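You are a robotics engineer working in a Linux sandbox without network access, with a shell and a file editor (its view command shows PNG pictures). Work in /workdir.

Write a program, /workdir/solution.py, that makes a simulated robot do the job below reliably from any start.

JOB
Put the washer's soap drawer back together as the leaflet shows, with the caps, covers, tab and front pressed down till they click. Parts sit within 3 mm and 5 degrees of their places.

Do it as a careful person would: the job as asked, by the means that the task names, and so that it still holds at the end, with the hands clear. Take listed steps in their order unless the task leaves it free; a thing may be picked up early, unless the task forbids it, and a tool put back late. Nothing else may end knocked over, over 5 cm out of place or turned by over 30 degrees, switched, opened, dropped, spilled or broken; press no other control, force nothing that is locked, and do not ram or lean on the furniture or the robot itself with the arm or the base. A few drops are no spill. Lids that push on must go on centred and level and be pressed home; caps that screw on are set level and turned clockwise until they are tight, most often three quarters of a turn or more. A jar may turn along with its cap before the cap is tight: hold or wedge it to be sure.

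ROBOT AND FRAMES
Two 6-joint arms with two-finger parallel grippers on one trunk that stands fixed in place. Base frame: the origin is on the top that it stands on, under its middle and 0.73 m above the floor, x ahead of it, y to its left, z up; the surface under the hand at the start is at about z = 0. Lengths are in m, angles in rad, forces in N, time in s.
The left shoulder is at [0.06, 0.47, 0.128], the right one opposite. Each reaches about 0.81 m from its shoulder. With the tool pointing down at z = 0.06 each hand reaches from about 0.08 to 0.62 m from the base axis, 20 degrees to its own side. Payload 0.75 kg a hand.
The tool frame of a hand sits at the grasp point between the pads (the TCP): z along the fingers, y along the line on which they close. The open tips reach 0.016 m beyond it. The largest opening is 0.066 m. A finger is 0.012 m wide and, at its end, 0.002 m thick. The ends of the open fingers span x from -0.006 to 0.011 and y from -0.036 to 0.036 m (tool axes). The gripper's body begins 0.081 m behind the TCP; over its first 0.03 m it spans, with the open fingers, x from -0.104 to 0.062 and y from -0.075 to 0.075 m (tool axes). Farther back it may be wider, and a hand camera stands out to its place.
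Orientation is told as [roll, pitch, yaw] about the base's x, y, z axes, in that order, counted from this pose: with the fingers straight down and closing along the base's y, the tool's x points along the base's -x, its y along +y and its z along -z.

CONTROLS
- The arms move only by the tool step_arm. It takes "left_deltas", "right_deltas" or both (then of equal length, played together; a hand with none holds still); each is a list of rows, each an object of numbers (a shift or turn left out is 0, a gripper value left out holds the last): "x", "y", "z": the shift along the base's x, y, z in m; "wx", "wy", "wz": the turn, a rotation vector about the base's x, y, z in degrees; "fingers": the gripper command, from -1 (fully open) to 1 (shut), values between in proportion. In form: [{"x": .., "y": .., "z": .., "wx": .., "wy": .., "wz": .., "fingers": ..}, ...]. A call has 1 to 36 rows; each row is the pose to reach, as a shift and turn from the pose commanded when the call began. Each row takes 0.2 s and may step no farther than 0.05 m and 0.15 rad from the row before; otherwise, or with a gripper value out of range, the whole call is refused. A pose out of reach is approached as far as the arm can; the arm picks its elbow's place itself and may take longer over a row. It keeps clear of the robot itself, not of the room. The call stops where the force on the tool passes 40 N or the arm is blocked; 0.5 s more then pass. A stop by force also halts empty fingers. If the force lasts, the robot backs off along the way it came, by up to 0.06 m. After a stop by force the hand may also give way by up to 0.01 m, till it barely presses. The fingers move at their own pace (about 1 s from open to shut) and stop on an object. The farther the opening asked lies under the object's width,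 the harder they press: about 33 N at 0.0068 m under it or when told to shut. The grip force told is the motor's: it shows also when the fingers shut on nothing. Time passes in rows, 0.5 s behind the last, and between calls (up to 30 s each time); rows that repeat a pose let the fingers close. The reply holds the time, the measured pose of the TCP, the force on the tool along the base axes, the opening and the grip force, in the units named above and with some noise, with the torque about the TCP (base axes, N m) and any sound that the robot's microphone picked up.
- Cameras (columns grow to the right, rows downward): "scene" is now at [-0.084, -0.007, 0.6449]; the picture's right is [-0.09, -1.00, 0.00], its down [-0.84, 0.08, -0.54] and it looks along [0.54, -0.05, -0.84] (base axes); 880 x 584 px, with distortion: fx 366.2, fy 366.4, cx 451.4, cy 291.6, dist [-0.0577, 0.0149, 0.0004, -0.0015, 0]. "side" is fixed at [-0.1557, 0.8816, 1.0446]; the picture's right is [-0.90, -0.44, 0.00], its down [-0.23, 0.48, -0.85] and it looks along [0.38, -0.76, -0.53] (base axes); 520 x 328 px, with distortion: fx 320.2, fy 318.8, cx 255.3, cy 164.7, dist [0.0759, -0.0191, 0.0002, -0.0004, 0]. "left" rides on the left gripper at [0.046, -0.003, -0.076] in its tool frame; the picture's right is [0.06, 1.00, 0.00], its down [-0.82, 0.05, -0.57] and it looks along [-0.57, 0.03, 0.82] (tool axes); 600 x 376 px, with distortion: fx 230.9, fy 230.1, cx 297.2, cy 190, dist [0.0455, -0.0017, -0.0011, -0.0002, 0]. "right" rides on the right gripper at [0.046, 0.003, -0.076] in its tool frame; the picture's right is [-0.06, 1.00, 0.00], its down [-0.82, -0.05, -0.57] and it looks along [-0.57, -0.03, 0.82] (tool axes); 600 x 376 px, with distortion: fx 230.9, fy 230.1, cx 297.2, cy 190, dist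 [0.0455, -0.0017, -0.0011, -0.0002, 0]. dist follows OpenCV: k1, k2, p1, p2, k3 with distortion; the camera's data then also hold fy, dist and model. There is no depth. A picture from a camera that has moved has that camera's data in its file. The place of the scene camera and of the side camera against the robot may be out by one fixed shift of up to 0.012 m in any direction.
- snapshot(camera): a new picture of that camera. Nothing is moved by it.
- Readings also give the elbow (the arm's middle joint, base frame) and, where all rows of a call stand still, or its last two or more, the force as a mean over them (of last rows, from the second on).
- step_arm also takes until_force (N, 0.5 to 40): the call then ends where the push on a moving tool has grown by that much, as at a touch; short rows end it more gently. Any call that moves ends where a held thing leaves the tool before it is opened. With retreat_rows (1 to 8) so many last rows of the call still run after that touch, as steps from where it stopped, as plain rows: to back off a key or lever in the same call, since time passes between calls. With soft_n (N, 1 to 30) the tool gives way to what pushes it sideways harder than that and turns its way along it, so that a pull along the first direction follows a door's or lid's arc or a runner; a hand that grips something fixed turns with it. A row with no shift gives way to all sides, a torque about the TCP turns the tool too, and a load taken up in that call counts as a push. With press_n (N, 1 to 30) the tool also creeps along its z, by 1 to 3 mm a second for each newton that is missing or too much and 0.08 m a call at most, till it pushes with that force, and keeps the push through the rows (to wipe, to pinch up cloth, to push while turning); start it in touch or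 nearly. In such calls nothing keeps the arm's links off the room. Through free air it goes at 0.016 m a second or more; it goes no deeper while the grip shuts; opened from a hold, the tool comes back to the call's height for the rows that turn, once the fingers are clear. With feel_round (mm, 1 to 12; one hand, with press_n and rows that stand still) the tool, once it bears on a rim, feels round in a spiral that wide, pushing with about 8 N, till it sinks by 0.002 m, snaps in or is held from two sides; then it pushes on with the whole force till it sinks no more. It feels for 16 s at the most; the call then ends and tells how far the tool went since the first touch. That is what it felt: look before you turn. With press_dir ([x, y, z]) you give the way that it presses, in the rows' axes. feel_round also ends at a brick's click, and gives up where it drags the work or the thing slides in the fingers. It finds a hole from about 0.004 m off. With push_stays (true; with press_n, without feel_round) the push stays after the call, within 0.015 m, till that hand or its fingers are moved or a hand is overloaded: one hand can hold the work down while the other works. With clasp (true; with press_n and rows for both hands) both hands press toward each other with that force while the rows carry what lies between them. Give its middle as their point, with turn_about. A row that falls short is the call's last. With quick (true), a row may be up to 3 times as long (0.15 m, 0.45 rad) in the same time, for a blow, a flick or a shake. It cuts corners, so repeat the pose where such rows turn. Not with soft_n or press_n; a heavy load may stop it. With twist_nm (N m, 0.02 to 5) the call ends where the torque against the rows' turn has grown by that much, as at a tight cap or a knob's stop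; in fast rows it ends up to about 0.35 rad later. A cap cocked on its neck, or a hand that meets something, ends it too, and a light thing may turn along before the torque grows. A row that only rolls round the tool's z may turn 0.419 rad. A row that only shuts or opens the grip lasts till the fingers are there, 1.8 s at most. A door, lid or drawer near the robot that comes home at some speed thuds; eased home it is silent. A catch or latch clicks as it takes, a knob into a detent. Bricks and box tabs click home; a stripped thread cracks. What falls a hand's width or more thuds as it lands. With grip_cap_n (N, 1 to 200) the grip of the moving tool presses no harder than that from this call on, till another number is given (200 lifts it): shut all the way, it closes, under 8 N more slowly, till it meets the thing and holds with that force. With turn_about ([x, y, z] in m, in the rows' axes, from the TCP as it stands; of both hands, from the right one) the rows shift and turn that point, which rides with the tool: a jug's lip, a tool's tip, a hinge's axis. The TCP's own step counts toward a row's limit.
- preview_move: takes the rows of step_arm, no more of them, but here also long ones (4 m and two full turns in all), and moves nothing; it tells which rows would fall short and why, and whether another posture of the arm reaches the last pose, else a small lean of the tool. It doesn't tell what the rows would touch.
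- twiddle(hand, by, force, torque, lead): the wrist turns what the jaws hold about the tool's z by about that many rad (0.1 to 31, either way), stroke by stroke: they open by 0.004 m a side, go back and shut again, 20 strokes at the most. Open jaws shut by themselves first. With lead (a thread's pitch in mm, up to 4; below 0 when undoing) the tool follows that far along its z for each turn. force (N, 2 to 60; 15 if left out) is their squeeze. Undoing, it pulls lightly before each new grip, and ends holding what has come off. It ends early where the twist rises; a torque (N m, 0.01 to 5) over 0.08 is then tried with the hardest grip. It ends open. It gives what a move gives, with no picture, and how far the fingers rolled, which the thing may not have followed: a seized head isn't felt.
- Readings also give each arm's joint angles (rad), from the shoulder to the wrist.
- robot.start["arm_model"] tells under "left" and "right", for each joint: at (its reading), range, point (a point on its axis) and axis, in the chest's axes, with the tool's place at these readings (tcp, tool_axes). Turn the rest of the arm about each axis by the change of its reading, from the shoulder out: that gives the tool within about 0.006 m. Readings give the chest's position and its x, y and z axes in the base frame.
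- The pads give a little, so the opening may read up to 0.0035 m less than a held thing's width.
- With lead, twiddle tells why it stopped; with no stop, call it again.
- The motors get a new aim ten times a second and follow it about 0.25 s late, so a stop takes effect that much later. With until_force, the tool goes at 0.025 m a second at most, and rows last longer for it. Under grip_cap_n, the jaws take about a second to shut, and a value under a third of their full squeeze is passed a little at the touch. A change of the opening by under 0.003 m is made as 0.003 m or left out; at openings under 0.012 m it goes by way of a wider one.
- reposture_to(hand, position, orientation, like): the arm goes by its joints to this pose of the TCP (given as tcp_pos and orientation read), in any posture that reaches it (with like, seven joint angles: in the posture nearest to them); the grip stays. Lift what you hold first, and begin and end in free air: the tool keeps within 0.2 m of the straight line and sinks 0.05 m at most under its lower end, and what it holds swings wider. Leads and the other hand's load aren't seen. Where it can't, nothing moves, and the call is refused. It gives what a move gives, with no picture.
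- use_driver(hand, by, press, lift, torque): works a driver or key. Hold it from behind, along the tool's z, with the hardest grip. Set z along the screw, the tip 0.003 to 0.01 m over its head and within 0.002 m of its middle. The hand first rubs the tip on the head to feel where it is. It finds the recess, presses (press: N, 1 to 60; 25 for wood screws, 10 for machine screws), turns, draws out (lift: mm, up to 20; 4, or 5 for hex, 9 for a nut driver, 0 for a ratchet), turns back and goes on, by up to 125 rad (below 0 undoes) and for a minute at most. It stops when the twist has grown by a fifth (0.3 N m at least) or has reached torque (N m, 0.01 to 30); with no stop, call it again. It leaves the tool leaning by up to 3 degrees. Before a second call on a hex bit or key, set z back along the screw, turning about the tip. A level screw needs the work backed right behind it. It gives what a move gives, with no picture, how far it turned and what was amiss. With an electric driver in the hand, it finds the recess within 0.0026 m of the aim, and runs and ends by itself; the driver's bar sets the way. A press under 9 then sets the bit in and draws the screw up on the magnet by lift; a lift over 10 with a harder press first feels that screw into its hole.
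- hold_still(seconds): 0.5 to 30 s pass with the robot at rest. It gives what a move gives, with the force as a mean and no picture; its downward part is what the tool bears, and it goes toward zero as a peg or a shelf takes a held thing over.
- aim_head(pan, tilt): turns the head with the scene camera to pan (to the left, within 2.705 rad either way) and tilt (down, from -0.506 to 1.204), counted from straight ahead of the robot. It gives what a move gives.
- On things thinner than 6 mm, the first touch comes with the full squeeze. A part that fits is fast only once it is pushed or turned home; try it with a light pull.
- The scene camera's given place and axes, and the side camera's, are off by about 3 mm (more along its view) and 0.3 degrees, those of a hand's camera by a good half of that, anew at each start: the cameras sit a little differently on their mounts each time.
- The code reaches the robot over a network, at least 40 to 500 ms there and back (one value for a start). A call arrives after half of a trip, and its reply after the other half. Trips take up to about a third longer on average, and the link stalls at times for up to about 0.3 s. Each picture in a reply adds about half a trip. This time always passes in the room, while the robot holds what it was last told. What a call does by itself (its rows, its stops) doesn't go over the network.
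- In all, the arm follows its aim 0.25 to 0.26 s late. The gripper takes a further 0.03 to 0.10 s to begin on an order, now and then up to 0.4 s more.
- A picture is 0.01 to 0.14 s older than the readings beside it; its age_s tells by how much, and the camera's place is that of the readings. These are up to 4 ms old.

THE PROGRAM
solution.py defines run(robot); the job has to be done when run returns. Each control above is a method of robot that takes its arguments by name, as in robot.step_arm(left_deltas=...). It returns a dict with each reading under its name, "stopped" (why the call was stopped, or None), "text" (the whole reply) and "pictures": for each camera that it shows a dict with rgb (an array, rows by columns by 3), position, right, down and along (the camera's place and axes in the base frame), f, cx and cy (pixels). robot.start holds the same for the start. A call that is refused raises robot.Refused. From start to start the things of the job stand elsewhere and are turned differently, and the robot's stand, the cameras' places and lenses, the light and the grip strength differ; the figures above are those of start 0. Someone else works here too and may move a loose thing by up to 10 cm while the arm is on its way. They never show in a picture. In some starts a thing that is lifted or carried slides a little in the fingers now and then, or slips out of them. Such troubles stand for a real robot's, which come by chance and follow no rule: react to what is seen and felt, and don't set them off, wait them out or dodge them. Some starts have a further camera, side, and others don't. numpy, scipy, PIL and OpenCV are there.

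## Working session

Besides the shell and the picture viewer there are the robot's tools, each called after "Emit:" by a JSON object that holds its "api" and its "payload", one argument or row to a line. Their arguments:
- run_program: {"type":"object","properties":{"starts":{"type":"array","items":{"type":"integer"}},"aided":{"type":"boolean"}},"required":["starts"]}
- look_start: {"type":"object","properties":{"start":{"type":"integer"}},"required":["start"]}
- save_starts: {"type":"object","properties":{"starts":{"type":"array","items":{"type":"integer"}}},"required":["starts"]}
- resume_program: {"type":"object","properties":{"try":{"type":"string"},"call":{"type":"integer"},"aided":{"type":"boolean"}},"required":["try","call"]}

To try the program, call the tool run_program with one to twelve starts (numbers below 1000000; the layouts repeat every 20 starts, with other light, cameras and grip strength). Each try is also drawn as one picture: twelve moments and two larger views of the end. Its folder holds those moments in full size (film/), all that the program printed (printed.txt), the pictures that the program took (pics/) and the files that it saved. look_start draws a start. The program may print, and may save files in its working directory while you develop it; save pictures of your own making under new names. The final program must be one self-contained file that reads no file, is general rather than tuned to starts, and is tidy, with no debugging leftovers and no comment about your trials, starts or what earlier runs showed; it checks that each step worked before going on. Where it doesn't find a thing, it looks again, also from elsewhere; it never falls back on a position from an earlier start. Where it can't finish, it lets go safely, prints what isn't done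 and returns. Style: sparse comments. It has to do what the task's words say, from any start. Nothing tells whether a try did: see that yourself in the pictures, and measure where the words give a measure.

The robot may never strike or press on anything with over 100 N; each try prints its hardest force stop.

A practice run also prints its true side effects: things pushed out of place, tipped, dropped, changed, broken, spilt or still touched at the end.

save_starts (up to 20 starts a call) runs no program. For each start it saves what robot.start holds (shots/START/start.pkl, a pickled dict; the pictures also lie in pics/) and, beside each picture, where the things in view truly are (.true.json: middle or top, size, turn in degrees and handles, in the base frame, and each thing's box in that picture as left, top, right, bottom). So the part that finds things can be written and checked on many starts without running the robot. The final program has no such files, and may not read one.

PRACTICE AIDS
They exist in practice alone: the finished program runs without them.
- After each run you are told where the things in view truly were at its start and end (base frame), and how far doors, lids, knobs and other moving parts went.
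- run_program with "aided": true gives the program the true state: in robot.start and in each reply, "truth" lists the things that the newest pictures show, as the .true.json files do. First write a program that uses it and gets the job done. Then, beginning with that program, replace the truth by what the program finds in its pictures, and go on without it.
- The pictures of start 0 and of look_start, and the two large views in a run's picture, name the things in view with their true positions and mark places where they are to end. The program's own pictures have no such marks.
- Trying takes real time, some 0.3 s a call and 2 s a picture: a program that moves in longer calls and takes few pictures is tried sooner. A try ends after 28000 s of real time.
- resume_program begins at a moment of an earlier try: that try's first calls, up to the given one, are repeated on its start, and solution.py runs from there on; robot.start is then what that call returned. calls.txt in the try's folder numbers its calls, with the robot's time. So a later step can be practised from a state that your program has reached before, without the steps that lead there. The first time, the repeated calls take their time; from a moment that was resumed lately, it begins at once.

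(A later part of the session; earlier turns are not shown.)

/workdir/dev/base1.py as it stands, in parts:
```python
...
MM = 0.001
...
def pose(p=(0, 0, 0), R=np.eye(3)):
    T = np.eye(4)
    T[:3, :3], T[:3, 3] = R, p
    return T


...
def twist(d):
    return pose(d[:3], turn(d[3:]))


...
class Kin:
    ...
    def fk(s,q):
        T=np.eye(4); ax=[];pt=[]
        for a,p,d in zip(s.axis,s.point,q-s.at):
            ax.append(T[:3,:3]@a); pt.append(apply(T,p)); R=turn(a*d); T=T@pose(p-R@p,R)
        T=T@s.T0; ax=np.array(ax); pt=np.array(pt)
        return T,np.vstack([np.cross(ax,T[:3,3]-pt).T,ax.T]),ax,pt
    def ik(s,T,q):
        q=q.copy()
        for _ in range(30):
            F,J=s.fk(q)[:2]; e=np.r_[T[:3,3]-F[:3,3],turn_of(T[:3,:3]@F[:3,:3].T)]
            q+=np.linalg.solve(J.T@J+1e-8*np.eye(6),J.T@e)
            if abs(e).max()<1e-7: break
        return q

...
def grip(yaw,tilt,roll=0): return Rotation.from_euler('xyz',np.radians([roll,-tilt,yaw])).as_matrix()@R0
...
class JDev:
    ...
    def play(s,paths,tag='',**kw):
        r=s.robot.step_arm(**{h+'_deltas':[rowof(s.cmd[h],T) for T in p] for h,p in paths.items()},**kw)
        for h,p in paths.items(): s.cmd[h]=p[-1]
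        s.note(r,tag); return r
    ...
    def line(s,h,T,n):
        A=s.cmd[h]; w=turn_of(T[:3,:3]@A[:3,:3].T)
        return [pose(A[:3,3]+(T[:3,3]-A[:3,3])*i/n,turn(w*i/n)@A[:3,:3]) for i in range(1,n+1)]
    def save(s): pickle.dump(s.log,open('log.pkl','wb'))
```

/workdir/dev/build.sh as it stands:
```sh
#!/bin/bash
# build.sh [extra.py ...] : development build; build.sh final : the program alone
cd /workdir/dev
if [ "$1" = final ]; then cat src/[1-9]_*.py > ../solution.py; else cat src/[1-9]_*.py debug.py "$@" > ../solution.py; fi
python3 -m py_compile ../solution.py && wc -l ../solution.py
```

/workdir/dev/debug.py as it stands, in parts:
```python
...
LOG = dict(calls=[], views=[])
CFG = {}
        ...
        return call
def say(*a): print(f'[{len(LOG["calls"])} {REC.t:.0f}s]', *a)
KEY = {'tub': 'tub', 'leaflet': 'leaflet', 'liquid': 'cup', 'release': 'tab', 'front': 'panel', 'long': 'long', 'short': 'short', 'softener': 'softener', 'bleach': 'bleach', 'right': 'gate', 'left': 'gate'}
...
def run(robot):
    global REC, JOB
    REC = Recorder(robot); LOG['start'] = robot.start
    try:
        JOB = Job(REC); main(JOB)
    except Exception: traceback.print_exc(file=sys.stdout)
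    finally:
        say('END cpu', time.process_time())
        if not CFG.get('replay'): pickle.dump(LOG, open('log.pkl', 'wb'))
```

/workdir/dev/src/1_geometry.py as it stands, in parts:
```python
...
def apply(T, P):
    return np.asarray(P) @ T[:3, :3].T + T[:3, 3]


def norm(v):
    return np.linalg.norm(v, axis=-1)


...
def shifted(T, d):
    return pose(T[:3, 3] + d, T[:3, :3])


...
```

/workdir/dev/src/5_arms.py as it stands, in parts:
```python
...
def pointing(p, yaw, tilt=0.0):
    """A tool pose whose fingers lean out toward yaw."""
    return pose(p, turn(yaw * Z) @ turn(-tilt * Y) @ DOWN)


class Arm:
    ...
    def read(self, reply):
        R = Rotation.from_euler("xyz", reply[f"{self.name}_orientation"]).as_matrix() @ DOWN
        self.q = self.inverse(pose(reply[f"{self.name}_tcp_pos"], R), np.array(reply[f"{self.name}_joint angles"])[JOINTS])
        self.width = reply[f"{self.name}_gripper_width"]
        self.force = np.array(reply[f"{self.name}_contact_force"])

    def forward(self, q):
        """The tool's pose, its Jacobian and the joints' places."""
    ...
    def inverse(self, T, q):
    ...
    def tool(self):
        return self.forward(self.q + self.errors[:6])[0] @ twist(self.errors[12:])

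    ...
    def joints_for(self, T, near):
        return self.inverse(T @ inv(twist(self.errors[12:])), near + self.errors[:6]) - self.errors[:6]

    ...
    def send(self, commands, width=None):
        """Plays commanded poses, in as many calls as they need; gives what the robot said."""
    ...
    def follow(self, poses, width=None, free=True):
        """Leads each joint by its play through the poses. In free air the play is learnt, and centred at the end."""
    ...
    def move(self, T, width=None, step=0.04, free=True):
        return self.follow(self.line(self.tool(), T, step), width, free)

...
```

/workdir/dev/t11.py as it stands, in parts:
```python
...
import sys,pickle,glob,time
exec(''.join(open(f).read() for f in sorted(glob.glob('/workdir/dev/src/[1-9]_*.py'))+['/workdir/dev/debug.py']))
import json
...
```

```bash
cd /workdir; python3 - <<'E'
import pickle, numpy as np
np.set_printoptions(precision=1, suppress=True, linewidth=220)
L=pickle.load(open('runs/008_start3/log.pkl','rb'))
last=None
for tag,t,d in L:
    if tag=='back': continue
    c,q,C,T,F,M=d['right']
    f=lambda v:' '.join(f'{x:5.1f}' for x in v)
    print(f'{tag:5s}', f((c-q)*1000), '|', f((q-last)*1000) if last is not None else '', '|',f((C[:3,3]-T[:3,3])*1000))
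    last=q
E
```

```text
       -3.2  13.1 -21.2  -1.6  -2.4   2.0 |  |   5.0   3.1   0.0
zero1  -3.4  11.3 -19.9  -0.9  -1.2   1.7 |   0.2   1.8  -1.3  -0.8  -1.2   0.3 |   4.6   2.7   0.5
zero1  -3.4  10.7 -19.1  -0.9  -1.6   1.8 |  -0.0   0.5  -0.8  -0.0   0.3  -0.0 |   4.5   2.6   0.5
zero1  -3.3   9.7 -17.1  -0.9  -2.5   1.8 |  -0.1   1.0  -2.0  -0.0   1.0  -0.1 |   4.3   2.4   0.4
zero1  -3.3   9.2 -16.2  -0.9  -2.8   1.8 |  -0.0   0.5  -0.9  -0.0   0.3  -0.0 |   4.2   2.3   0.4
zero1  -2.6   9.6 -16.8  -2.1  -1.1   2.7 |  -0.7  -0.4   0.6   1.3  -1.8  -0.9 |   4.0   2.2   0.4
zero1  -2.4   9.3 -16.5  -2.1  -1.2   2.8 |  -0.2   0.2  -0.4  -0.0   0.1  -0.2 |   3.9   2.2   0.4
zero4  -2.4   8.9 -15.3  -2.1  -1.9   2.9 |  -0.0   0.5  -1.1  -0.0   0.6  -0.0 |   3.8   2.1   0.3
zero4  -2.7   8.9 -15.0  -2.1  -2.2   2.6 |   0.3   0.0  -0.3   0.0   0.3   0.3 |   3.9   2.0   0.2
zero4  -2.5   8.1 -13.8  -2.1  -2.7   2.8 |  -0.2   0.8  -1.2  -0.0   0.5  -0.2 |   3.7   1.9   0.2
zero4  -2.3   7.8 -13.4  -2.1  -2.8   2.9 |  -0.2   0.2  -0.4  -0.0   0.1  -0.2 |   3.6   1.9   0.2
zero4  -2.9   7.8 -13.2   0.0  -2.3   2.1 |   0.6   0.1  -0.1  -2.2  -0.5   0.8 |   3.4   1.9   0.2
zero4  -2.4   6.5 -11.2   0.0  -3.1   2.6 |  -0.5   1.3  -2.0  -0.0   0.8  -0.5 |   3.0   1.8   0.2
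still  -1.9   7.7 -13.0  -1.2  -0.9   3.3 |  -0.5  -1.1   1.8   1.3  -2.2  -0.7 |   3.0   1.8   0.2
still  -1.8   7.1 -12.2  -1.2  -1.2   3.3 |  -0.0   0.5  -0.9  -0.0   0.3  -0.0 |   2.9   1.7   0.2
still  -1.7   6.9 -11.8  -1.2  -1.4   3.5 |  -0.2   0.2  -0.4  -0.0   0.1  -0.2 |   2.8   1.7   0.2
still  -1.5   6.6 -11.4  -1.2  -1.5   3.6 |  -0.2   0.2  -0.4  -0.0   0.1  -0.2 |   2.7   1.7   0.2
still  -1.6   6.4 -11.0  -1.3  -1.7   1.5 |   0.1   0.3  -0.5   0.0   0.2   2.1 |   2.7   1.6   0.2
tiny   -1.5   6.1 -10.6  -1.3  -1.8   1.7 |  -0.2   0.2  -0.4  -0.0   0.1  -0.2 |   2.6   1.6   0.2
tiny   -1.5   6.1 -10.9  -1.3  -1.5   1.7 |   0.0   0.0   0.3   0.0  -0.3  -0.0 |   2.6   1.6   0.3
tiny   -1.5   6.1 -10.9  -1.3  -1.5   1.7 |   0.0   0.0   0.0   0.0   0.0   0.0 |   2.6   1.6   0.3
tiny   -1.3   5.8 -10.5  -1.3  -1.6   1.8 |  -0.2   0.2  -0.4  -0.0   0.1  -0.2 |   2.5   1.6   0.3
tiny   -1.3   5.8 -10.6  -1.3  -1.5   1.8 |   0.0   0.0   0.0   0.0   0.0   0.0 |   2.5   1.6   0.3
tiny   -1.5   5.5 -10.1  -1.3  -1.7   1.7 |   0.1   0.3  -0.5   0.0   0.2   0.1 |   2.5   1.5   0.4
pitch  -1.6   5.9  -9.6  -1.3  -2.6   1.5 |   0.2  -0.4  -0.4   0.0   0.8   0.2 |   2.6   1.5  -0.0
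pitch  -1.6   5.9  -9.8  -1.0   1.5   2.5 |  -0.0   0.0   0.3  -0.2  -3.1  -1.0 |   2.1   0.9   0.1
pitch  -1.6   6.4 -10.9  -1.0   3.1   2.5 |   0.0  -0.5   1.1   0.0  -0.6   0.0 |   2.0   0.9   0.2
pitch  -1.6   6.3 -11.2  -1.0   4.4   2.5 |   0.0   0.0   0.3   0.0  -0.3  -0.0 |   1.9   0.7   0.3
pitch  -1.8   6.0 -11.0  -0.4   4.8   2.3 |   0.1   0.3  -0.2  -0.6   0.6   0.2 |   1.8   0.7   0.4
pitch  -1.8   5.9 -11.3  -0.4   6.1   2.3 |   0.0   0.0   0.3   0.0  -0.3  -0.0 |   1.7   0.5   0.5
pitch  -1.6   6.1 -12.8  -0.2   9.9   2.4 |  -0.1  -0.1   1.5  -0.1  -2.8  -0.1 |   1.3   0.3   0.9
pitch  -1.2   5.8 -13.0  -1.0  10.8   2.9 |  -0.5   0.3   0.2   0.8   0.1  -0.5 |   1.2   0.2   1.1
pitch  -1.1   6.0 -13.8  -1.0  12.3   3.1 |  -0.1  -0.2   0.7  -0.0  -0.5  -0.1 |   1.1   0.2   1.2
pitch  -1.1   5.8 -19.1  -0.6  15.3   2.0 |   0.0   0.2   5.4  -0.4  -2.0   1.1 |   1.4   0.7   2.9
pitch  -1.5   4.9 -18.0   0.7  14.5   1.4 |   0.4   0.9  -1.1  -1.3   1.7   0.5 |   1.3   0.7   3.0
pitch  -1.4   6.1 -21.0  -3.4  11.3   3.0 |  -0.1  -1.2   3.0   4.1   4.2  -1.6 |   2.8   1.2   3.3
pitch  -1.4   6.1 -20.7  -3.4  12.0   3.0 |  -0.0  -0.0  -0.3  -0.0   0.3   0.0 |   2.7   1.1   3.2
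pitch  -1.0   5.9 -20.7  -3.4  13.2   3.5 |  -0.5   0.2  -0.0  -0.0  -0.2  -0.5 |   2.3   1.0   3.3
pitch  -0.7   5.9 -20.7  -3.4  14.2   3.8 |  -0.3  -0.0   0.1  -0.0  -0.0  -0.3 |   2.1   1.0   3.3
pitch  -0.7   5.9 -21.0  -3.4  15.5   3.8 |   0.0   0.0   0.3   0.0  -0.3  -0.0 |   2.0   0.8   3.4
fore   -0.7   6.4 -22.1  -3.4  16.1   3.7 |   0.0  -0.5   1.1   0.0  -0.6   0.0 |   2.1   0.9   3.5
fore   -0.8   6.1 -21.7  -1.7  15.2   3.5 |   0.1   0.3  -0.5  -0.6   0.9   0.2 |   1.9   1.1   3.5
fore   -0.7   6.3 -22.4  -0.7  15.7   3.7 |  -0.1  -0.2   0.7  -0.0  -0.5  -0.1 |   1.8   1.4   3.6
fore   -0.1   6.5 -22.0   0.3  15.1   4.3 |  -0.6  -0.2  -0.4  -0.0   0.6  -0.6 |   1.4   1.7   3.4
fore   -0.1   6.5 -22.0   1.3  15.1   4.3 |   0.0   0.0   0.0   0.0   0.0   0.0 |   1.3   1.8   3.4
fore   -0.1   6.0 -21.0  -0.5   7.0   4.6 |  -0.0   0.5  -1.0   2.8   8.1  -0.4 |   2.4   2.6   3.3
fore    0.1   5.8 -20.4   0.5   6.6   2.8 |  -0.2   0.2  -0.6   0.0   0.4   1.8 |   2.2   2.8   3.2
fore   -0.3   6.4 -20.9   2.1   5.8   2.4 |   0.3  -0.5   0.5  -0.6   0.8   0.4 |   2.2   3.1   3.1
fore    0.0   6.4 -20.7   2.5   6.3   2.8 |  -0.3  -0.1  -0.2   0.6  -0.5  -0.4 |   2.0   3.1   3.0
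fore    0.1   6.0 -19.6   3.5   5.7   2.8 |  -0.0   0.5  -1.1  -0.0   0.6  -0.0 |   1.7   3.2   2.9
fore    0.2   6.3 -19.7   2.6   9.2   3.1 |  -0.1  -0.3   0.2   1.8  -3.5  -0.3 |   1.4   2.6   2.8
fore   -0.1   6.2 -19.9   4.5  11.5   2.7 |   0.3   0.1   0.2  -0.9  -2.3   0.4 |   0.9   2.4   2.9
fore   -0.2   6.3 -21.1   5.5  12.6   2.6 |   0.2  -0.1   1.2   0.0  -1.1   0.2 |   0.8   2.5   3.2
fore   -0.2   6.3 -21.1   6.5  12.6   2.6 |   0.0   0.0   0.0   0.0   0.0   0.0 |   0.7   2.7   3.2
fore   -0.1   7.1 -22.6  -1.6  14.9   3.7 |  -0.1  -0.7   1.6   9.1  -2.3  -1.1 |   1.8   1.6   3.3
fore   -0.3   6.7 -22.7  -0.6  15.3   3.6 |   0.1   0.4   0.1   0.0  -0.4   0.1 |   1.7   1.6   3.5
z       0.2   7.1 -22.9  -3.4   9.0   3.6 |  -0.4  -0.4   0.2 -12.2  -8.7  -0.0 |   2.8   2.4   3.4
z       0.2   6.3 -19.6  -3.3   7.9   3.6 |  -0.1   1.1  -1.4  -0.1  -1.1  -0.0 |   2.4   2.0   2.8
z      -0.4   7.0 -18.4  -1.8   7.3   2.8 |   0.6  -0.4   0.7  -1.5  -1.6   0.8 |   2.3   1.9   2.1
z       0.5   6.8 -16.7  -3.1   7.3   2.9 |  -0.9   0.5   0.2   1.3  -2.2  -0.1 |   1.9   1.7   1.7
z      -0.1   7.5 -15.5  -1.5   6.7   2.1 |   0.6  -0.4   0.7  -1.5  -1.6   0.8 |   1.8   1.6   1.0
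z       0.5   7.8 -14.3  -2.8   6.8   2.8 |  -0.6   0.0   0.7   1.3  -2.2  -0.8 |   1.6   1.4   0.5
z       0.6   8.0 -15.3  -2.8   7.5   3.0 |  -0.1   0.1   2.8   0.0  -2.9  -0.1 |   1.6   1.5   0.7
z      -0.1   7.9 -16.8  -1.5   7.6   2.1 |   0.7   0.4   3.3  -1.3  -2.2   0.9 |   1.9   1.7   1.2
z       0.3   8.4 -16.3  -2.8   8.1   2.7 |  -0.4  -0.2   1.3   1.3  -2.6  -0.6 |   1.8   1.5   0.8
z       0.4   8.9 -15.4  -2.8   6.8   2.8 |  -0.1  -0.2   1.0   0.0  -0.8  -0.1 |   1.8   1.6   0.3
z       0.1   9.9 -17.0  -1.3   8.7   2.3 |   0.3  -0.6   3.4  -1.5  -4.0   0.5 |   1.7   1.7   0.3
z       0.7  10.7 -17.0  -2.6   9.3   3.0 |  -0.6  -0.5   1.7   1.3  -2.8  -0.7 |   1.6   1.6  -0.1
z       0.1   9.8 -13.9  -1.3   5.6   2.3 |   0.5   1.2  -1.3  -1.3   1.6   0.7 |   1.6   1.6  -0.6
z       0.2  11.1 -19.6  -1.3  10.1   2.4 |  -0.1  -0.9   7.5   0.0  -6.6  -0.1 |   1.9   2.0   0.5
z       0.2  11.4 -18.1  -1.3   8.2   2.4 |   0.0   0.1   0.3   0.0  -0.3  -0.0 |   1.9   2.0  -0.1
z       0.2  11.2 -15.7  -1.3   6.1   2.4 |  -0.0   0.6  -0.6   0.0   0.0  -0.0 |   1.8   1.9  -0.7
z       0.5  12.0 -15.4  -1.7   8.5   2.7 |  -0.3  -0.5   1.4   0.4  -4.5  -0.3 |   1.4   1.5  -1.2
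z       0.2  11.7 -19.6  -1.1  12.3   2.3 |   0.3   0.7   6.0  -0.7  -5.9   0.4 |   1.6   1.7   0.2
z       0.2  11.9 -18.4  -1.1  10.8   2.3 |   0.0   0.1   0.5   0.0  -0.6  -0.0 |   1.6   1.7  -0.3
z       0.9  11.6 -15.8  -2.6   7.3   3.3 |  -0.8   0.7  -0.8   1.6   1.4  -1.0 |   1.6   1.8  -0.9
z       0.5  13.3 -20.5  -1.1  11.6   2.7 |   0.4  -1.3   6.4  -1.5  -6.5   0.6 |   1.7   2.1  -0.3
z       0.6  13.0 -18.7  -1.1  10.1   2.7 |  -0.0   0.7  -0.1   0.0  -0.6  -0.0 |   1.6   2.0  -0.7
z       1.0  13.1 -17.2  -1.7   9.2   3.3 |  -0.5   0.3   0.2   0.7  -1.3  -0.6 |   1.4   1.9  -1.2
z       0.8  13.7 -21.9  -2.6  11.2   3.2 |   0.2  -0.2   6.4   0.9  -4.1   0.1 |   2.1   2.3  -0.1
x3      0.9  13.8 -22.8  -2.6  12.0   3.4 |  -0.1  -0.2   0.9   0.0  -0.8  -0.1 |   2.1   2.4   0.1
x3     -0.6  14.5 -24.6  -1.3  11.6   1.6 |   0.4   1.0  -0.9  -1.3   1.4   0.6 |   2.8   2.5   0.3
x3     -1.4  15.5 -27.3  -1.3  13.3   0.9 |  -0.3   0.6  -0.0   0.0  -0.6  -0.3 |   3.3   2.5   0.6
x3     -2.2  16.7 -29.2  -1.6  11.2   0.1 |  -0.3   0.5  -0.8   0.2   3.1  -0.4 |   4.2   2.9   0.6
x3     -2.9  13.6 -26.6  -1.8   8.9  -0.6 |  -0.4   4.8  -5.3   0.2   3.4  -0.4 |   4.4   2.5   1.3
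x3     -3.3  14.6 -31.5  -0.4  12.7  -3.2 |  -0.7   0.8   2.2  -1.4  -2.8   1.5 |   4.6   2.9   2.3
x3     -3.6  16.3 -33.3  -1.7  14.3  -3.3 |  -0.7  -0.0  -1.0   1.3  -0.5  -1.0 |   5.0   2.7   2.0
x3     -3.0  17.0 -34.1  -1.7  14.5  -2.8 |  -1.7   1.0  -1.9  -0.0   1.0  -1.7 |   4.9   3.0   1.9
x3     -2.9  15.0 -30.9  -1.7  13.2  -2.6 |  -1.2   3.7  -6.0  -0.0   2.3  -1.2 |   4.5   2.6   1.9
x3     -3.7  15.7 -31.8  -1.7  13.4  -3.4 |  -0.3   0.9  -1.9  -0.0   0.9  -0.3 |   4.9   2.5   1.8
x3     -3.5  15.1 -30.4  -1.7  12.6  -3.2 |  -1.3   2.4  -4.2  -0.0   1.8  -1.3 |   4.7   2.4   1.7
x3     -4.0  16.4 -32.5  -0.9  14.1  -3.8 |  -0.6   0.4  -0.7  -0.8  -0.4  -0.5 |   4.9   2.5   1.7
y3     -3.8  15.7 -31.0  -0.9  13.3  -3.6 |  -0.2   0.7  -1.5  -0.0   0.8  -0.2 |   4.7   2.4   1.6
y3     -2.3  15.0 -29.3  -1.7  11.6  -2.0 |  -0.6   2.7  -5.0   0.8   3.0  -0.7 |   4.2   2.7   1.4
y3     -1.0  16.6 -31.5  -1.7  12.3  -0.8 |  -0.3   0.4  -1.0  -0.0   0.6  -0.3 |   4.0   3.4   1.3
y3      0.1  17.7 -33.8  -1.7  13.4   0.3 |  -0.2   0.8  -1.0  -0.0   0.2  -0.2 |   3.8   4.0   1.4
y3      0.9  17.7 -35.1  -1.7  14.7   1.2 |   0.1   2.1  -2.0   0.0  -0.0   0.1 |   3.5   4.3   1.8
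y3      1.4  16.0 -35.4  -0.3  15.2   1.5 |   0.4   3.7  -3.1  -1.3   0.9   0.6 |   3.1   4.6   2.7
y3      3.0  16.6 -35.8  -1.7  16.5   3.3 |  -0.6   1.4  -2.9   1.3   0.0  -0.8 |   2.6   4.8   2.5
y3      3.8  18.4 -38.4  -1.7  17.3   4.0 |   0.1   0.2  -0.7   0.0   0.5   0.1 |   2.6   5.4   2.4
y3      4.7  20.0 -40.5  -1.6  17.7   5.0 |  -0.0   0.4  -1.3  -0.0   0.9  -0.0 |   2.5   6.0   2.2
y3      5.7  16.7 -34.3  -1.6  14.9   6.0 |  -0.1   5.4  -9.6  -0.0   4.2  -0.1 |   1.5   5.6   2.0
y3      6.6  17.5 -35.0  -1.6  14.8   6.8 |   0.1   1.2  -2.7  -0.0   1.5   0.1 |   1.3   6.0   1.8
y3      6.0  15.4 -34.5  -1.6  16.4   8.3 |   1.4   4.2  -3.8  -0.0  -0.3  -0.6 |   1.2   5.5   2.7
app     2.1  -2.6 -14.2  -1.4   9.2   4.2 |   5.9 -30.7   5.5  -0.3  30.2   6.0 |   0.4   1.6   5.5
app     2.1   0.2 -15.8  -0.6   8.5   4.2 |  -0.0  -2.8   1.5  -0.8   0.6   0.1 |   0.6   2.1   4.6
app     1.5  -0.3 -14.0  -0.6   7.2   2.6 |   0.6   0.5  -1.8   0.0   1.3   1.6 |   0.7   1.8   4.3
app     1.7   2.1 -16.4  -0.6   7.3   3.8 |  -0.2  -2.3   2.4  -0.0  -0.1  -1.2 |   1.0   2.3   3.9
app     2.2   2.4 -17.0  -0.4  10.3   4.2 |  -0.4  -0.3   0.5  -0.2  -3.0  -0.4 |   0.5   2.1   3.9
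app     1.6   1.7 -16.2  -1.8  10.4   3.8 |   0.6   0.7  -0.7   1.4  -0.0   0.4 |   0.8   1.6   4.0
app     1.7   2.4 -14.3  -0.2   9.1   3.8 |  -0.1  -0.7  -1.9  -1.5   1.3   0.1 |   0.4   1.7   3.1
app     1.6   1.7  -8.7  -0.2   4.2   2.7 |   0.1   0.8  -5.6   0.0   4.8   1.1 |   0.2   1.4   1.8
slow    1.9   2.8 -10.5  -1.5   6.4   4.1 |  -0.2  -1.1   1.8   1.3  -2.2  -1.4 |   0.3   1.3   1.8
slow    1.3   3.4 -10.1  -0.2   4.0   3.3 |   0.6  -0.6  -0.3  -1.3   2.5   0.8 |   0.6   1.6   1.4
slow    2.0   3.2 -14.0  -0.6   3.7   4.1 |  -0.7   0.1   3.8   0.4   0.3  -0.8 |   1.0   2.5   2.6
slow    1.6   4.6 -21.2  -0.6   9.6   3.7 |   0.4  -1.4   7.3   0.0  -5.9   0.4 |   1.5   2.8   4.1
slow    2.5   5.2 -11.0  -1.5   4.6   4.7 |  -0.9  -0.6 -10.2   0.9   5.0  -1.0 |   0.4   1.9   0.8
slow    1.7   4.8 -11.9  -0.2   4.2   3.7 |   0.9   0.3   0.8  -1.3   0.4   1.0 |   0.7   2.0   1.2
slow    2.0   4.7  -9.0  -0.2   1.4   4.0 |  -0.3   0.1  -2.9  -0.0   2.8  -0.3 |   0.5   2.0   0.4
slow    2.2   5.5 -16.6  -0.4   6.9   4.2 |  -0.2  -0.8   7.7   0.1  -5.5  -0.2 |   0.9   2.6   2.3
```

```bash
cd /workdir/dev; cat > e5.py <<'E'
def run(robot):
    D=JDev(robot); H=D.H
    home={'left':pose([0.36,0.16,0.14],grip(0,10)),'right':pose([0.37,-0.10,0.14],grip(0,0))}
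    D.play({h:D.line(h,home[h],10) for h in H})
    q0={h:D.K[h].ik(home[h],D.q[h]) for h in H}
    A=[0.03,-0.03,0]
    def go(T,tag,A): 
        r=D.play({h:[T[h]@twist(np.array([0,0,0,0,0,a])) for a in A] for h in H},tag)
        D.log[-1]+=({h:r[h+'_joint angles'] for h in H},)
    def J(v,tag,A=A): go({h:D.K[h].fk(q0[h]+np.array(v)/1000)[0] for h in H},tag,A)
    def P(v,tag,A=A): go({h:pose(home[h][:3,3]+np.array(v)/1000,home[h][:3,:3]) for h in H},tag,A)
    for i in range(5): P((0,0,0),'zero')
    for i in range(14): J((0,0,0,0,i,0),'pitch')
    for i in range(24): P((0,0,-0.7*i),'z')
    for i in range(14): P((0.7*i,0,-16.1),'x')
    for i in range(14): P((9.1,0.7*i,-16.1),'y')
    for i in range(14): P((9.1,9.1,-16.1-0.7*i),'z0',[0,0,0])
    for i in range(10): P((9.1,9.1,-25.9-0.7*i),'z1',[0.06,-0.06,0.06,-0.06,0])
    D.save()
E
cat base1.py e5.py > ../solution.py
cat > show.py <<'E'
import pickle, numpy as np, sys
L=pickle.load(open(sys.argv[1],'rb')); h=sys.argv[2]
last=None; lr=None
f=lambda v:' '.join(f'{x:5.1f}' for x in v)
for e in L:
    tag,t,d=e[:3]
    if tag in('back',''): continue
    c,q,C,T,F,M=d[h]; raw=np.array(e[3][h])[[0,1,3,4,5,6]]
    print(f'{tag:5s}', ' '.join(f'{x:4.0f}' for x in (c-raw)*1000), '|', ' '.join(f'{x:3.0f}' for x in (raw-lr)*1000) if lr is not None else '', '|',f((C[:3,3]-T[:3,3])*1000))
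    last=q; lr=raw
E
```

```text
(no output)
```

Emit:
{"api": "run_program", "payload": {
  "starts": [3],
  "aided": true
}}

```text
start 3: the program ran to its end; ended at 137 s after 96 calls; force stops 0; side effects: none; picture: runs/009_start3/film.png
truly, at the start (base frame, m): soap drawer tub middle [0.375, -0.065, 0.029], turned -90.0 degrees; flow gate middle [0.394, -0.38, 0.044], turned -91.0 degrees; flow gate middle [0.347, -0.379, 0.044], turned -91.0 degrees; liquid soap cup middle [0.327, -0.264, 0.045], turned -91.0 degrees; long siphon cap middle [0.287, 0.238, 0.029], turned -88.0 degrees; bleach cover middle [0.4, 0.231, 0.021], turned -88.0 degrees; long siphon cap middle [0.289, 0.178, 0.029], turned -88.0 degrees; softener cover middle [0.404, 0.135, 0.021], turned -88.0 degrees; short siphon cap middle [0.292, 0.118, 0.026], turned -88.0 degrees; release tab middle [0.289, -0.379, 0.024], turned -91.0 degrees; drawer front panel middle [0.456, -0.325, 0.049], turned -91.0 degrees; small drying mat middle [0.367, 0.181, 0.004], turned -88.0 degrees; ribbed drying mat middle [0.371, -0.325, 0.012], turned -91.0 degrees; soap drawer leaflet middle [0.629, -0.081, 0.133], turned -93.0 degrees
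truly, at the end (base frame, m): soap drawer tub middle [0.375, -0.065, 0.029], turned -90.0 degrees; flow gate middle [0.394, -0.38, 0.044], turned -91.0 degrees; flow gate middle [0.347, -0.379, 0.044], turned -91.0 degrees; liquid soap cup middle [0.327, -0.264, 0.045], turned -91.0 degrees; long siphon cap middle [0.287, 0.238, 0.029], turned -88.0 degrees; bleach cover middle [0.4, 0.231, 0.021], turned -88.0 degrees; long siphon cap middle [0.289, 0.178, 0.029], turned -88.0 degrees; softener cover middle [0.404, 0.135, 0.021], turned -88.0 degrees; short siphon cap middle [0.292, 0.118, 0.026], turned -88.0 degrees; release tab middle [0.289, -0.379, 0.024], turned -91.0 degrees; drawer front panel middle [0.456, -0.325, 0.049], turned -91.0 degrees; small drying mat middle [0.367, 0.181, 0.004], turned -88.0 degrees; soap drawer leaflet middle [0.629, -0.081, 0.133], turned -93.0 degrees; ribbed drying mat middle [0.371, -0.325, 0.012], turned -91.0 degrees
```

```bash
cd /workdir; python3 dev/show.py runs/009_start3/log.pkl right
```

```text
zero    -3    9  -17   -2   -0    6 |  |   4.4   2.1   0.5
zero    -3    9  -17   -1    1    9 |   0   0   0  -1  -1  -3 |   4.1   2.0   0.5
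zero    -3    9  -16   -1    3    4 |   0   0  -1   0  -2   5 |   3.2   1.5   0.6
zero    -3    8  -16    1   12    7 |   0   1   0  -2  -9  -3 |   2.1   0.4   0.5
zero    -3    8  -17   -1   10   11 |   0   0   1   2   2  -4 |   2.7   0.6   0.8
pitch   -1    8  -17   -1    8    7 |  -2   0   0   0   2   4 |   2.4   1.1   0.9
pitch   -1    8  -21   -1    9    9 |   0   0   4   0   0  -2 |   2.9   1.7   2.2
pitch   -1    8  -21   -1   10   13 |   0   0   0   0   0  -4 |   2.4   1.7   2.2
pitch   -1    8  -21   -1   11   13 |   0   0   0   0   0   0 |   2.4   1.2   2.3
pitch   -1    8  -21   -2    7   13 |   0   0   0   1   5   0 |   3.0   1.8   2.3
pitch   -1    8  -19   -1    8    7 |   0   0  -2  -1   0   6 |   2.6   1.7   1.9
pitch   -1    8  -21   -1   14   13 |   0   0   2   0  -5  -6 |   1.7   1.1   2.5
pitch   -1    8  -21   -2   17    9 |   0   0   0   1  -2   4 |   1.7   0.6   2.6
pitch   -1    8  -19   -2    4    7 |   0   0  -2   0  14   2 |   3.3   2.3   2.1
pitch   -1    8  -19   -2   12    7 |   0   0   0   0  -7   0 |   2.0   1.1   2.2
pitch   -1    8  -23   -4   10    9 |   0   0   4   2   3  -2 |   3.3   2.2   3.3
pitch   -1    8  -19   -2    2    9 |   0   0  -4  -2   9   0 |   3.5   2.7   2.5
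pitch   -1    6  -19   -4    8    9 |   0   2   0   2  -5   0 |   2.7   1.8   2.3
pitch   -1    6  -19   -2    9    9 |   0   0   0  -2   0   0 |   2.4   1.8   2.2
z       -1    6  -19   -1    7    9 |   0   0   0  -1 -11   0 |   2.3   2.2   2.3
z       -1    7  -17   -1    4   11 |   0   0   0   0   0  -2 |   2.1   2.2   1.6
z        0    7  -15   -2    9   14 |  -1   0   0   1  -7  -3 |   1.5   0.9   0.9
z        0    7  -17   -2    7   14 |   0   0   4   0   0   0 |   2.2   1.9   1.6
z        0    8  -16   -2   12   14 |   0   0   1   0  -7   0 |   1.7   1.0   0.9
z        0    8  -15   -4    8   13 |   0   0   0   2   2   1 |   1.7   1.0   0.3
z        0    8  -17   -1    9   11 |   0   0   4  -3  -3   2 |   1.6   1.8   1.4
z        0    9  -17   -2    6    9 |   0   0   2   1   0   2 |   2.0   1.8   1.0
z        0    9  -16   -2    8   11 |   0   0   1   0  -4  -2 |   1.7   1.2   0.8
z        0    9  -14   -2    8    9 |   0   0   0   0  -2   2 |   1.7   1.3   0.4
z        0   10  -17   -2   11   11 |   0   0   4   0  -5  -2 |   1.3   1.2   0.7
z        0    8  -15   -1    9    7 |   0   2   0  -1   0   4 |   1.1   1.4   0.9
z        0    8  -22   -2    9    9 |   0   0   9   1  -2  -2 |   2.7   2.7   2.3
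z        0    9  -18   -2    7    9 |   0   0  -2   0   0   0 |   2.5   2.6   1.5
z        0    9  -18   -2   14   11 |   0   0   2   0 -10  -2 |   1.1   1.1   1.0
z        0    9  -17   -1   10    7 |   0   0   0  -1   2   4 |   1.1   1.3   0.4
z        0    8  -18   -2    8    9 |   0   2   3   1   0  -2 |   2.0   2.1   1.1
z        0    8  -16   -2    6    7 |   0   0   0   0   0   2 |   2.2   2.3   0.7
z        0    9  -18   -2    4    9 |   0   0   4   0   0  -2 |   2.1   2.5   1.4
z        0    9  -18   -1   15    9 |   0   0   1  -1 -13   0 |   0.8   1.5   0.9
z        0    9  -18   -4   11    9 |   0   0   2   3   2   0 |   1.7   1.4   0.6
z        0    9  -16   -2    9   14 |   0   1   0  -2   0  -5 |   1.5   1.8   0.0
z        0    9  -14   -2    8    9 |   0   0   0   0  -2   5 |   1.4   1.3  -0.5
z        0    7  -13   -2    4    9 |   0   2   0   0   2   0 |   1.3   1.5  -0.2
x        0    7  -22   -4    9   11 |   0   0   9   2  -5  -2 |   2.6   2.2   2.3
x       -1    9  -22   -2   10   12 |   0   0  -2  -2   0  -3 |   2.8   2.4   2.3
x       -2   11  -25   -1   11    8 |   0   0   0  -1   0   3 |   3.2   2.5   2.1
x       -3   12  -26   -1   11    9 |   0   0  -2   0   2  -2 |   3.6   2.5   1.9
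x       -2   12  -28   -1   12    8 |  -2   2  -1   0   0   0 |   3.8   2.6   2.0
x       -3   14  -28    1   13    8 |   0   0  -2  -2   0  -1 |   4.1   2.3   1.8
x       -4   13  -29    1   14    9 |   0   2  -2   0   0  -2 |   4.3   2.1   2.1
x       -3   12  -25    1   12    6 |  -2   3  -7   0   3   2 |   4.0   1.8   1.7
x       -1   12  -25    1    9   11 |  -3   2  -3   0   4  -6 |   3.2   2.5   1.6
x       -3   12  -27    1   12   11 |   0   2   0   0  -2  -1 |   3.6   2.3   1.5
x       -4   10  -23   -1    8   10 |   0   3  -7   2   5   0 |   4.1   1.9   1.4
x       -5   12  -24   -1    9    5 |   0   0  -2   0   0   3 |   4.3   1.7   1.4
x       -4   12  -25    1   10    9 |  -2   2  -2  -2   0  -5 |   3.7   2.0   1.4
x       -5   13  -26    1   11    5 |   0   0  -2   0   0   3 |   4.0   1.7   1.4
y       -3   12  -25   -2    7   10 |  -2   1  -1   3   4  -5 |   4.0   2.5   1.5
y       -2   12  -26   -1    9    9 |   0   2  -2  -1   0   2 |   3.7   2.7   1.7
y       -1   12  -24   -1   10    8 |   0   2  -5   0   0   2 |   2.8   2.7   0.9
y        2   14  -26   -1   13   11 |  -2   0  -2   0  -2  -2 |   2.2   2.7   1.1
y        3   14  -29   -2   13   10 |   0   2   0   1   2   2 |   2.7   3.6   1.7
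y        2   15  -28   -2   14   13 |   2   1  -4   0   0  -2 |   2.0   3.4   1.5
y        3   15  -29   -2   15   11 |   0   2  -3   0   0   3 |   1.5   3.5   1.1
y        4   13  -25   -2   14   10 |   0   4  -7   0   3   2 |   1.2   3.4   1.3
y        5    8  -17   -2    1   11 |   0   8 -11   0  14   0 |   1.3   4.2   1.6
y        5   10  -21   -2    4   12 |   0   0   0   0  -2   0 |   1.0   4.7   1.5
y        6    8  -16   -1    2    9 |   0   4  -8  -1   4   4 |   0.4   4.2   0.8
y        5   10  -20   -1    8    8 |   2   0   0   0  -5   1 |  -0.3   3.8   0.9
y        6   10  -19   -2    8    7 |   0   2  -4   1   1   2 |   0.1   4.0   1.1
y        7   12  -22   -2   15    8 |   0   0   0   0  -5   0 |  -0.5   3.8   1.1
z0       7   12  -24   -2   17    8 |   0   0   2   0  -2   0 |  -0.4   3.7   1.3
z0       5   12  -23   -2   15    8 |   2   0   0   0   0   0 |  -0.3   3.7   0.7
z0       5   12  -21   -2   12    8 |   0   1   0   0   0   0 |  -0.3   3.6   0.2
z0       5   12  -19   -1   10    8 |   0   0   0  -1   0   0 |  -0.1   3.5  -0.2
z0       5   12  -17   -1    8    8 |   0   0   0   0   0   0 |   0.0   3.5  -0.7
z0       5   13  -16   -1    6    8 |   0   0   0   0   0   0 |   0.1   3.5  -1.2
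z0       5   11  -14   -1    5    8 |   0   2   0   0  -1   0 |   0.0   3.3  -0.9
z0       5   11  -12   -1    5    8 |   0   0   0   0  -2   0 |  -0.3   2.8  -1.3
z0       5   10  -12   -1    7    8 |   0   2   2   0  -4   0 |  -0.5   2.5  -1.6
z0       5   10  -11   -1    6    8 |   0   0   0   0  -1   0 |  -0.7   2.3  -2.0
z0       5   11  -12   -1    8    8 |   0   0   3   0  -4   0 |  -0.5   2.7  -1.3
z0       5   11  -12   -1    7    8 |   0   0   2   0  -2   0 |  -0.6   2.4  -1.5
z0       5    9  -11   -1    5    6 |   0   2   0   0   0   2 |  -0.4   2.4  -1.9
z0       5   10  -11   -1    6    6 |   0   0   2   0  -3   0 |  -0.5   2.2  -2.3
z1       4   10  -14   -4    8   11 |   1   0   5   3  -4  -5 |   0.1   2.3  -0.5
z1       4   10  -18   -1   11    8 |   0   1   5  -3  -5   3 |  -0.1   2.7  -0.1
z1       4   10  -18   -4    7   15 |   0   0   2   3   2  -7 |   1.1   2.8   0.2
z1       4   10  -19   -2   12    4 |   0   0   3  -2  -7  11 |   0.3   2.6   1.0
z1       4   11  -22   -1   10   11 |   0   0   4  -1   0  -7 |   0.7   3.5   1.1
z1       4   11  -20   -1    8   17 |   0   0   0   0   0  -6 |   0.7   3.5   0.8
z1       4   10  -20   -2   13   11 |   0   2   2   1  -7   6 |   0.5   2.5   1.1
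z1       4   10  -24   -1   13   10 |   0   0   5  -1  -2   1 |   1.0   3.3   2.0
z1       4   11  -20   -4   12   15 |   0   0  -2   3  -1  -5 |   1.1   2.3   0.8
z1       4   11  -21   -1   14   11 |   0   0   2  -3  -4   4 |   0.5   2.7   1.1
```

```bash
cd /workdir/dev; cat > x1.py <<'E'
HALF=np.array([5,11,7,3,2.5,5])*1e-3
def nudge(arm,T,share,rows=(0.5,1,1)):
    q=arm.q; aim=arm.inverse(arm.command,q); want=arm.joints_for(T,q); d=want-q
    moved=q-arm.q_before
    arm.slack=np.clip(arm.slack+((aim-q)-arm.lag_before)/HALF,-1,1)
    arm.slack=np.where(abs(moved)>0.002,np.sign(moved),arm.slack)
    lead=np.clip(arm.slack+d/0.001*abs(d/0.001),-1,1)
    extra=share*HALF*(lead-arm.slack)
    arm.q_before,arm.lag_before=q,aim-q
    arm.send([arm.forward(aim+extra+d*s)[0] for s in rows])
def main(job):
    rng=np.random.default_rng(1); out=[]
    for arm in job.arms: arm.move(arm.rest)
    arm=job.arms[1]
    for k in range(8):
        p=np.array([rng.uniform(0.30,0.42),rng.uniform(-0.16,-0.06),0.125]) if k%4 else np.array([0.17,-0.02,0.06])
        T=pointing(p,rng.uniform(-0.5,1.0),0 if k%4==0 else 0.15); off=rng.normal(size=3)*(1.5e-3,1.5e-3,0)
        for v,share in enumerate((None,np.array([.7,0,0,0,0,0]),0.6,0.9)):
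            arm.move(pointing((0.3,-0.25,0.17),0)); q0=arm.q
            arm.follow(arm.line(arm.tool(),shifted(T,0.04*Z))+arm.line(shifted(T,0.04*Z),shifted(T,0.014*Z+off),0.015))
            arm.q_before=arm.q; arm.lag_before=arm.inverse(arm.command,arm.q)-arm.q; arm.slack=np.zeros(6)
            E=[]
            for h in (11,8,6,4,2,2,2,-2):
                G=shifted(T,h*MM*Z)
                if share is None: arm.move(G,step=0.004,free=h>0)
                else: nudge(arm,G,share)
                E.append((apply(arm.tool(),0.04*Z)-apply(G,0.04*Z))*1000)
            out.append((k,v,np.array(E)))
    LOG['out']=out
E
python3 - <<'E'
import re
s=open('/workdir/dev/debug.py').read()
s=s.replace("def say(*a): print(f'[{len(LOG[\"calls\"])} {REC.t:.0f}s]', *a)","DBG = []\ndef say(*a):\n    DBG.append(' '.join(map(str, (f'[{len(LOG[\"calls\"])} {REC.t:.0f}s]', *a))))\n    if CFG.get('replay'): print(DBG[-1])\n    else: open('debug.txt', 'a').write(DBG[-1] + '\\n')")
s=s.replace("except Exception: traceback.print_exc(file=sys.stdout)","except Exception: say(traceback.format_exc()); print(traceback.format_exc()[-300:])")
open('/workdir/dev/debug.py','w').write(s)
E
./build.sh x1.py
```

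```text
1397 ../solution.py
```

Emit:
{"api": "run_program", "payload": {
  "starts": [3,7],
  "aided": true
}}

```text
start 3: the program ran to its end; ended at 609 s after 322 calls; force stops 0; side effects: none; picture: runs/010_start3/film.png
truly, at the start (base frame, m): soap drawer tub middle [0.375, -0.065, 0.029], turned -90.0 degrees; flow gate middle [0.394, -0.38, 0.044], turned -91.0 degrees; flow gate middle [0.347, -0.379, 0.044], turned -91.0 degrees; liquid soap cup middle [0.327, -0.264, 0.045], turned -91.0 degrees; long siphon cap middle [0.287, 0.238, 0.029], turned -88.0 degrees; bleach cover middle [0.4, 0.231, 0.021], turned -88.0 degrees; long siphon cap middle [0.289, 0.178, 0.029], turned -88.0 degrees; softener cover middle [0.404, 0.135, 0.021], turned -88.0 degrees; short siphon cap middle [0.292, 0.118, 0.026], turned -88.0 degrees; release tab middle [0.289, -0.379, 0.024], turned -91.0 degrees; drawer front panel middle [0.456, -0.325, 0.049], turned -91.0 degrees; small drying mat middle [0.367, 0.181, 0.004], turned -88.0 degrees; ribbed drying mat middle [0.371, -0.325, 0.012], turned -91.0 degrees; soap drawer leaflet middle [0.629, -0.081, 0.133], turned -93.0 degrees
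truly, at the end (base frame, m): soap drawer tub middle [0.375, -0.065, 0.029], turned -90.0 degrees; flow gate middle [0.394, -0.38, 0.044], turned -91.0 degrees; flow gate middle [0.347, -0.379, 0.044], turned -91.0 degrees; liquid soap cup middle [0.327, -0.264, 0.045], turned -91.0 degrees; long siphon cap middle [0.287, 0.238, 0.029], turned -88.0 degrees; bleach cover middle [0.4, 0.231, 0.021], turned -88.0 degrees; long siphon cap middle [0.289, 0.178, 0.029], turned -88.0 degrees; softener cover middle [0.404, 0.135, 0.021], turned -88.0 degrees; short siphon cap middle [0.292, 0.118, 0.026], turned -88.0 degrees; release tab middle [0.289, -0.379, 0.024], turned -91.0 degrees; drawer front panel middle [0.456, -0.325, 0.049], turned -91.0 degrees; ribbed drying mat middle [0.371, -0.325, 0.012], turned -91.0 degrees; small drying mat middle [0.367, 0.181, 0.004], turned -88.0 degrees; soap drawer leaflet middle [0.629, -0.081, 0.133], turned -93.0 degrees

start 7: the program ran to its end; ended at 609 s after 322 calls; force stops 0; side effects: none; picture: runs/010_start7/film.png
truly, at the start (base frame, m): soap drawer tub middle [0.375, -0.065, 0.029], turned -90.0 degrees; flow gate middle [0.393, -0.38, 0.044], turned -90.0 degrees; flow gate middle [0.346, -0.38, 0.044], turned -90.0 degrees; liquid soap cup middle [0.325, -0.265, 0.045], turned -90.0 degrees; long siphon cap middle [0.292, 0.245, 0.029], turned -90.0 degrees; bleach cover middle [0.405, 0.233, 0.021], turned -90.0 degrees; long siphon cap middle [0.292, 0.185, 0.029], turned -90.0 degrees; softener cover middle [0.405, 0.137, 0.021], turned -90.0 degrees; short siphon cap middle [0.292, 0.125, 0.026], turned -90.0 degrees; release tab middle [0.288, -0.38, 0.024], turned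 -90.0 degrees; drawer front panel middle [0.454, -0.325, 0.049], turned -90.0 degrees; small drying mat middle [0.37, 0.185, 0.004], turned -90.0 degrees; ribbed drying mat middle [0.37, -0.325, 0.012], turned -90.0 degrees; soap drawer leaflet middle [0.618, -0.081, 0.133], turned -91.0 degrees
truly, at the end (base frame, m): soap drawer tub middle [0.375, -0.065, 0.029], turned -90.0 degrees; flow gate middle [0.393, -0.38, 0.044], turned -90.0 degrees; flow gate middle [0.346, -0.38, 0.044], turned -90.0 degrees; liquid soap cup middle [0.325, -0.265, 0.045], turned -90.0 degrees; long siphon cap middle [0.292, 0.245, 0.029], turned -90.0 degrees; bleach cover middle [0.405, 0.233, 0.021], turned -90.0 degrees; long siphon cap middle [0.292, 0.185, 0.029], turned -90.0 degrees; softener cover middle [0.405, 0.137, 0.021], turned -90.0 degrees; short siphon cap middle [0.292, 0.125, 0.026], turned -90.0 degrees; release tab middle [0.288, -0.38, 0.024], turned -90.0 degrees; drawer front panel middle [0.454, -0.325, 0.049], turned -90.0 degrees; ribbed drying mat middle [0.37, -0.325, 0.012], turned -90.0 degrees; soap drawer leaflet middle [0.618, -0.081, 0.133], turned -91.0 degrees; small drying mat middle [0.37, 0.185, 0.004], turned -90.0 degrees
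```

```bash
cd /workdir; ls runs/010_start3; cat > dev/show2.py <<'E'
import pickle, numpy as np, sys
np.set_printoptions(precision=2, suppress=True, linewidth=220)
for f in sys.argv[1:]:
    out=pickle.load(open(f+'/log.pkl','rb'))['out']
    for v in sorted({o[1] for o in out}):
        E=np.array([o[2] for o in out if o[1]==v])
        print(f,v,'lateral rms',np.sqrt((E[...,:2]**2).sum(2).mean(0)),'z rms',np.sqrt((E[...,2]**2).mean(0))[-3:],'last',np.linalg.norm(E[:,-1,:2],axis=1))
E
python3 dev/show2.py runs/010_start3 runs/010_start7
```

```text
calls.txt
debug.txt
film
film.png
log.pkl
pics
printed.txt
solution.py
runs/010_start3 0 lateral rms [2.09 1.64 2.03 1.42 1.61 1.55 1.31 1.2 ] z rms [0.62 0.62 0.63] last [0.39 1.56 1.99 1.99 0.3  0.6  0.33 0.7 ]
runs/010_start3 1 lateral rms [1.33 1.12 1.22 1.31 1.36 1.71 1.09 1.87] z rms [1.32 1.53 3.  ] last [0.83 0.65 2.55 0.41 0.26 2.86 2.44 2.48]
runs/010_start3 2 lateral rms [1.56 1.41 0.86 0.86 0.69 1.28 1.37 0.95] z rms [1.25 0.79 1.51] last [0.37 1.22 0.47 0.88 0.56 1.52 0.51 1.33]
runs/010_start3 3 lateral rms [1.42 1.02 1.24 2.   1.19 1.38 1.22 0.74] z rms [0.67 0.78 1.1 ] last [0.35 0.57 0.86 1.24 0.34 0.6  0.86 0.67]
runs/010_start7 0 lateral rms [1.9  1.83 1.97 1.4  2.07 1.36 1.16 1.46] z rms [0.45 0.75 1.03] last [0.91 1.26 1.82 0.58 2.15 1.39 1.71 1.18]
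runs/010_start7 1 lateral rms [1.41 1.44 1.43 1.42 1.17 1.52 1.31 2.05] z rms [2.14 1.93 2.11] last [4.1  0.76 2.14 1.44 0.93 0.34 1.13 2.69]
runs/010_start7 2 lateral rms [1.77 1.24 1.43 2.02 1.12 1.23 1.68 1.92] z rms [1.44 1.73 2.35] last [2.19 1.97 0.36 1.07 1.32 1.66 2.99 2.49]
runs/010_start7 3 lateral rms [1.74 1.35 1.48 2.28 1.41 1.5  1.12 1.36] z rms [0.65 1.03 1.38] last [1.77 0.52 0.87 1.05 1.13 1.19 1.99 1.72]
```

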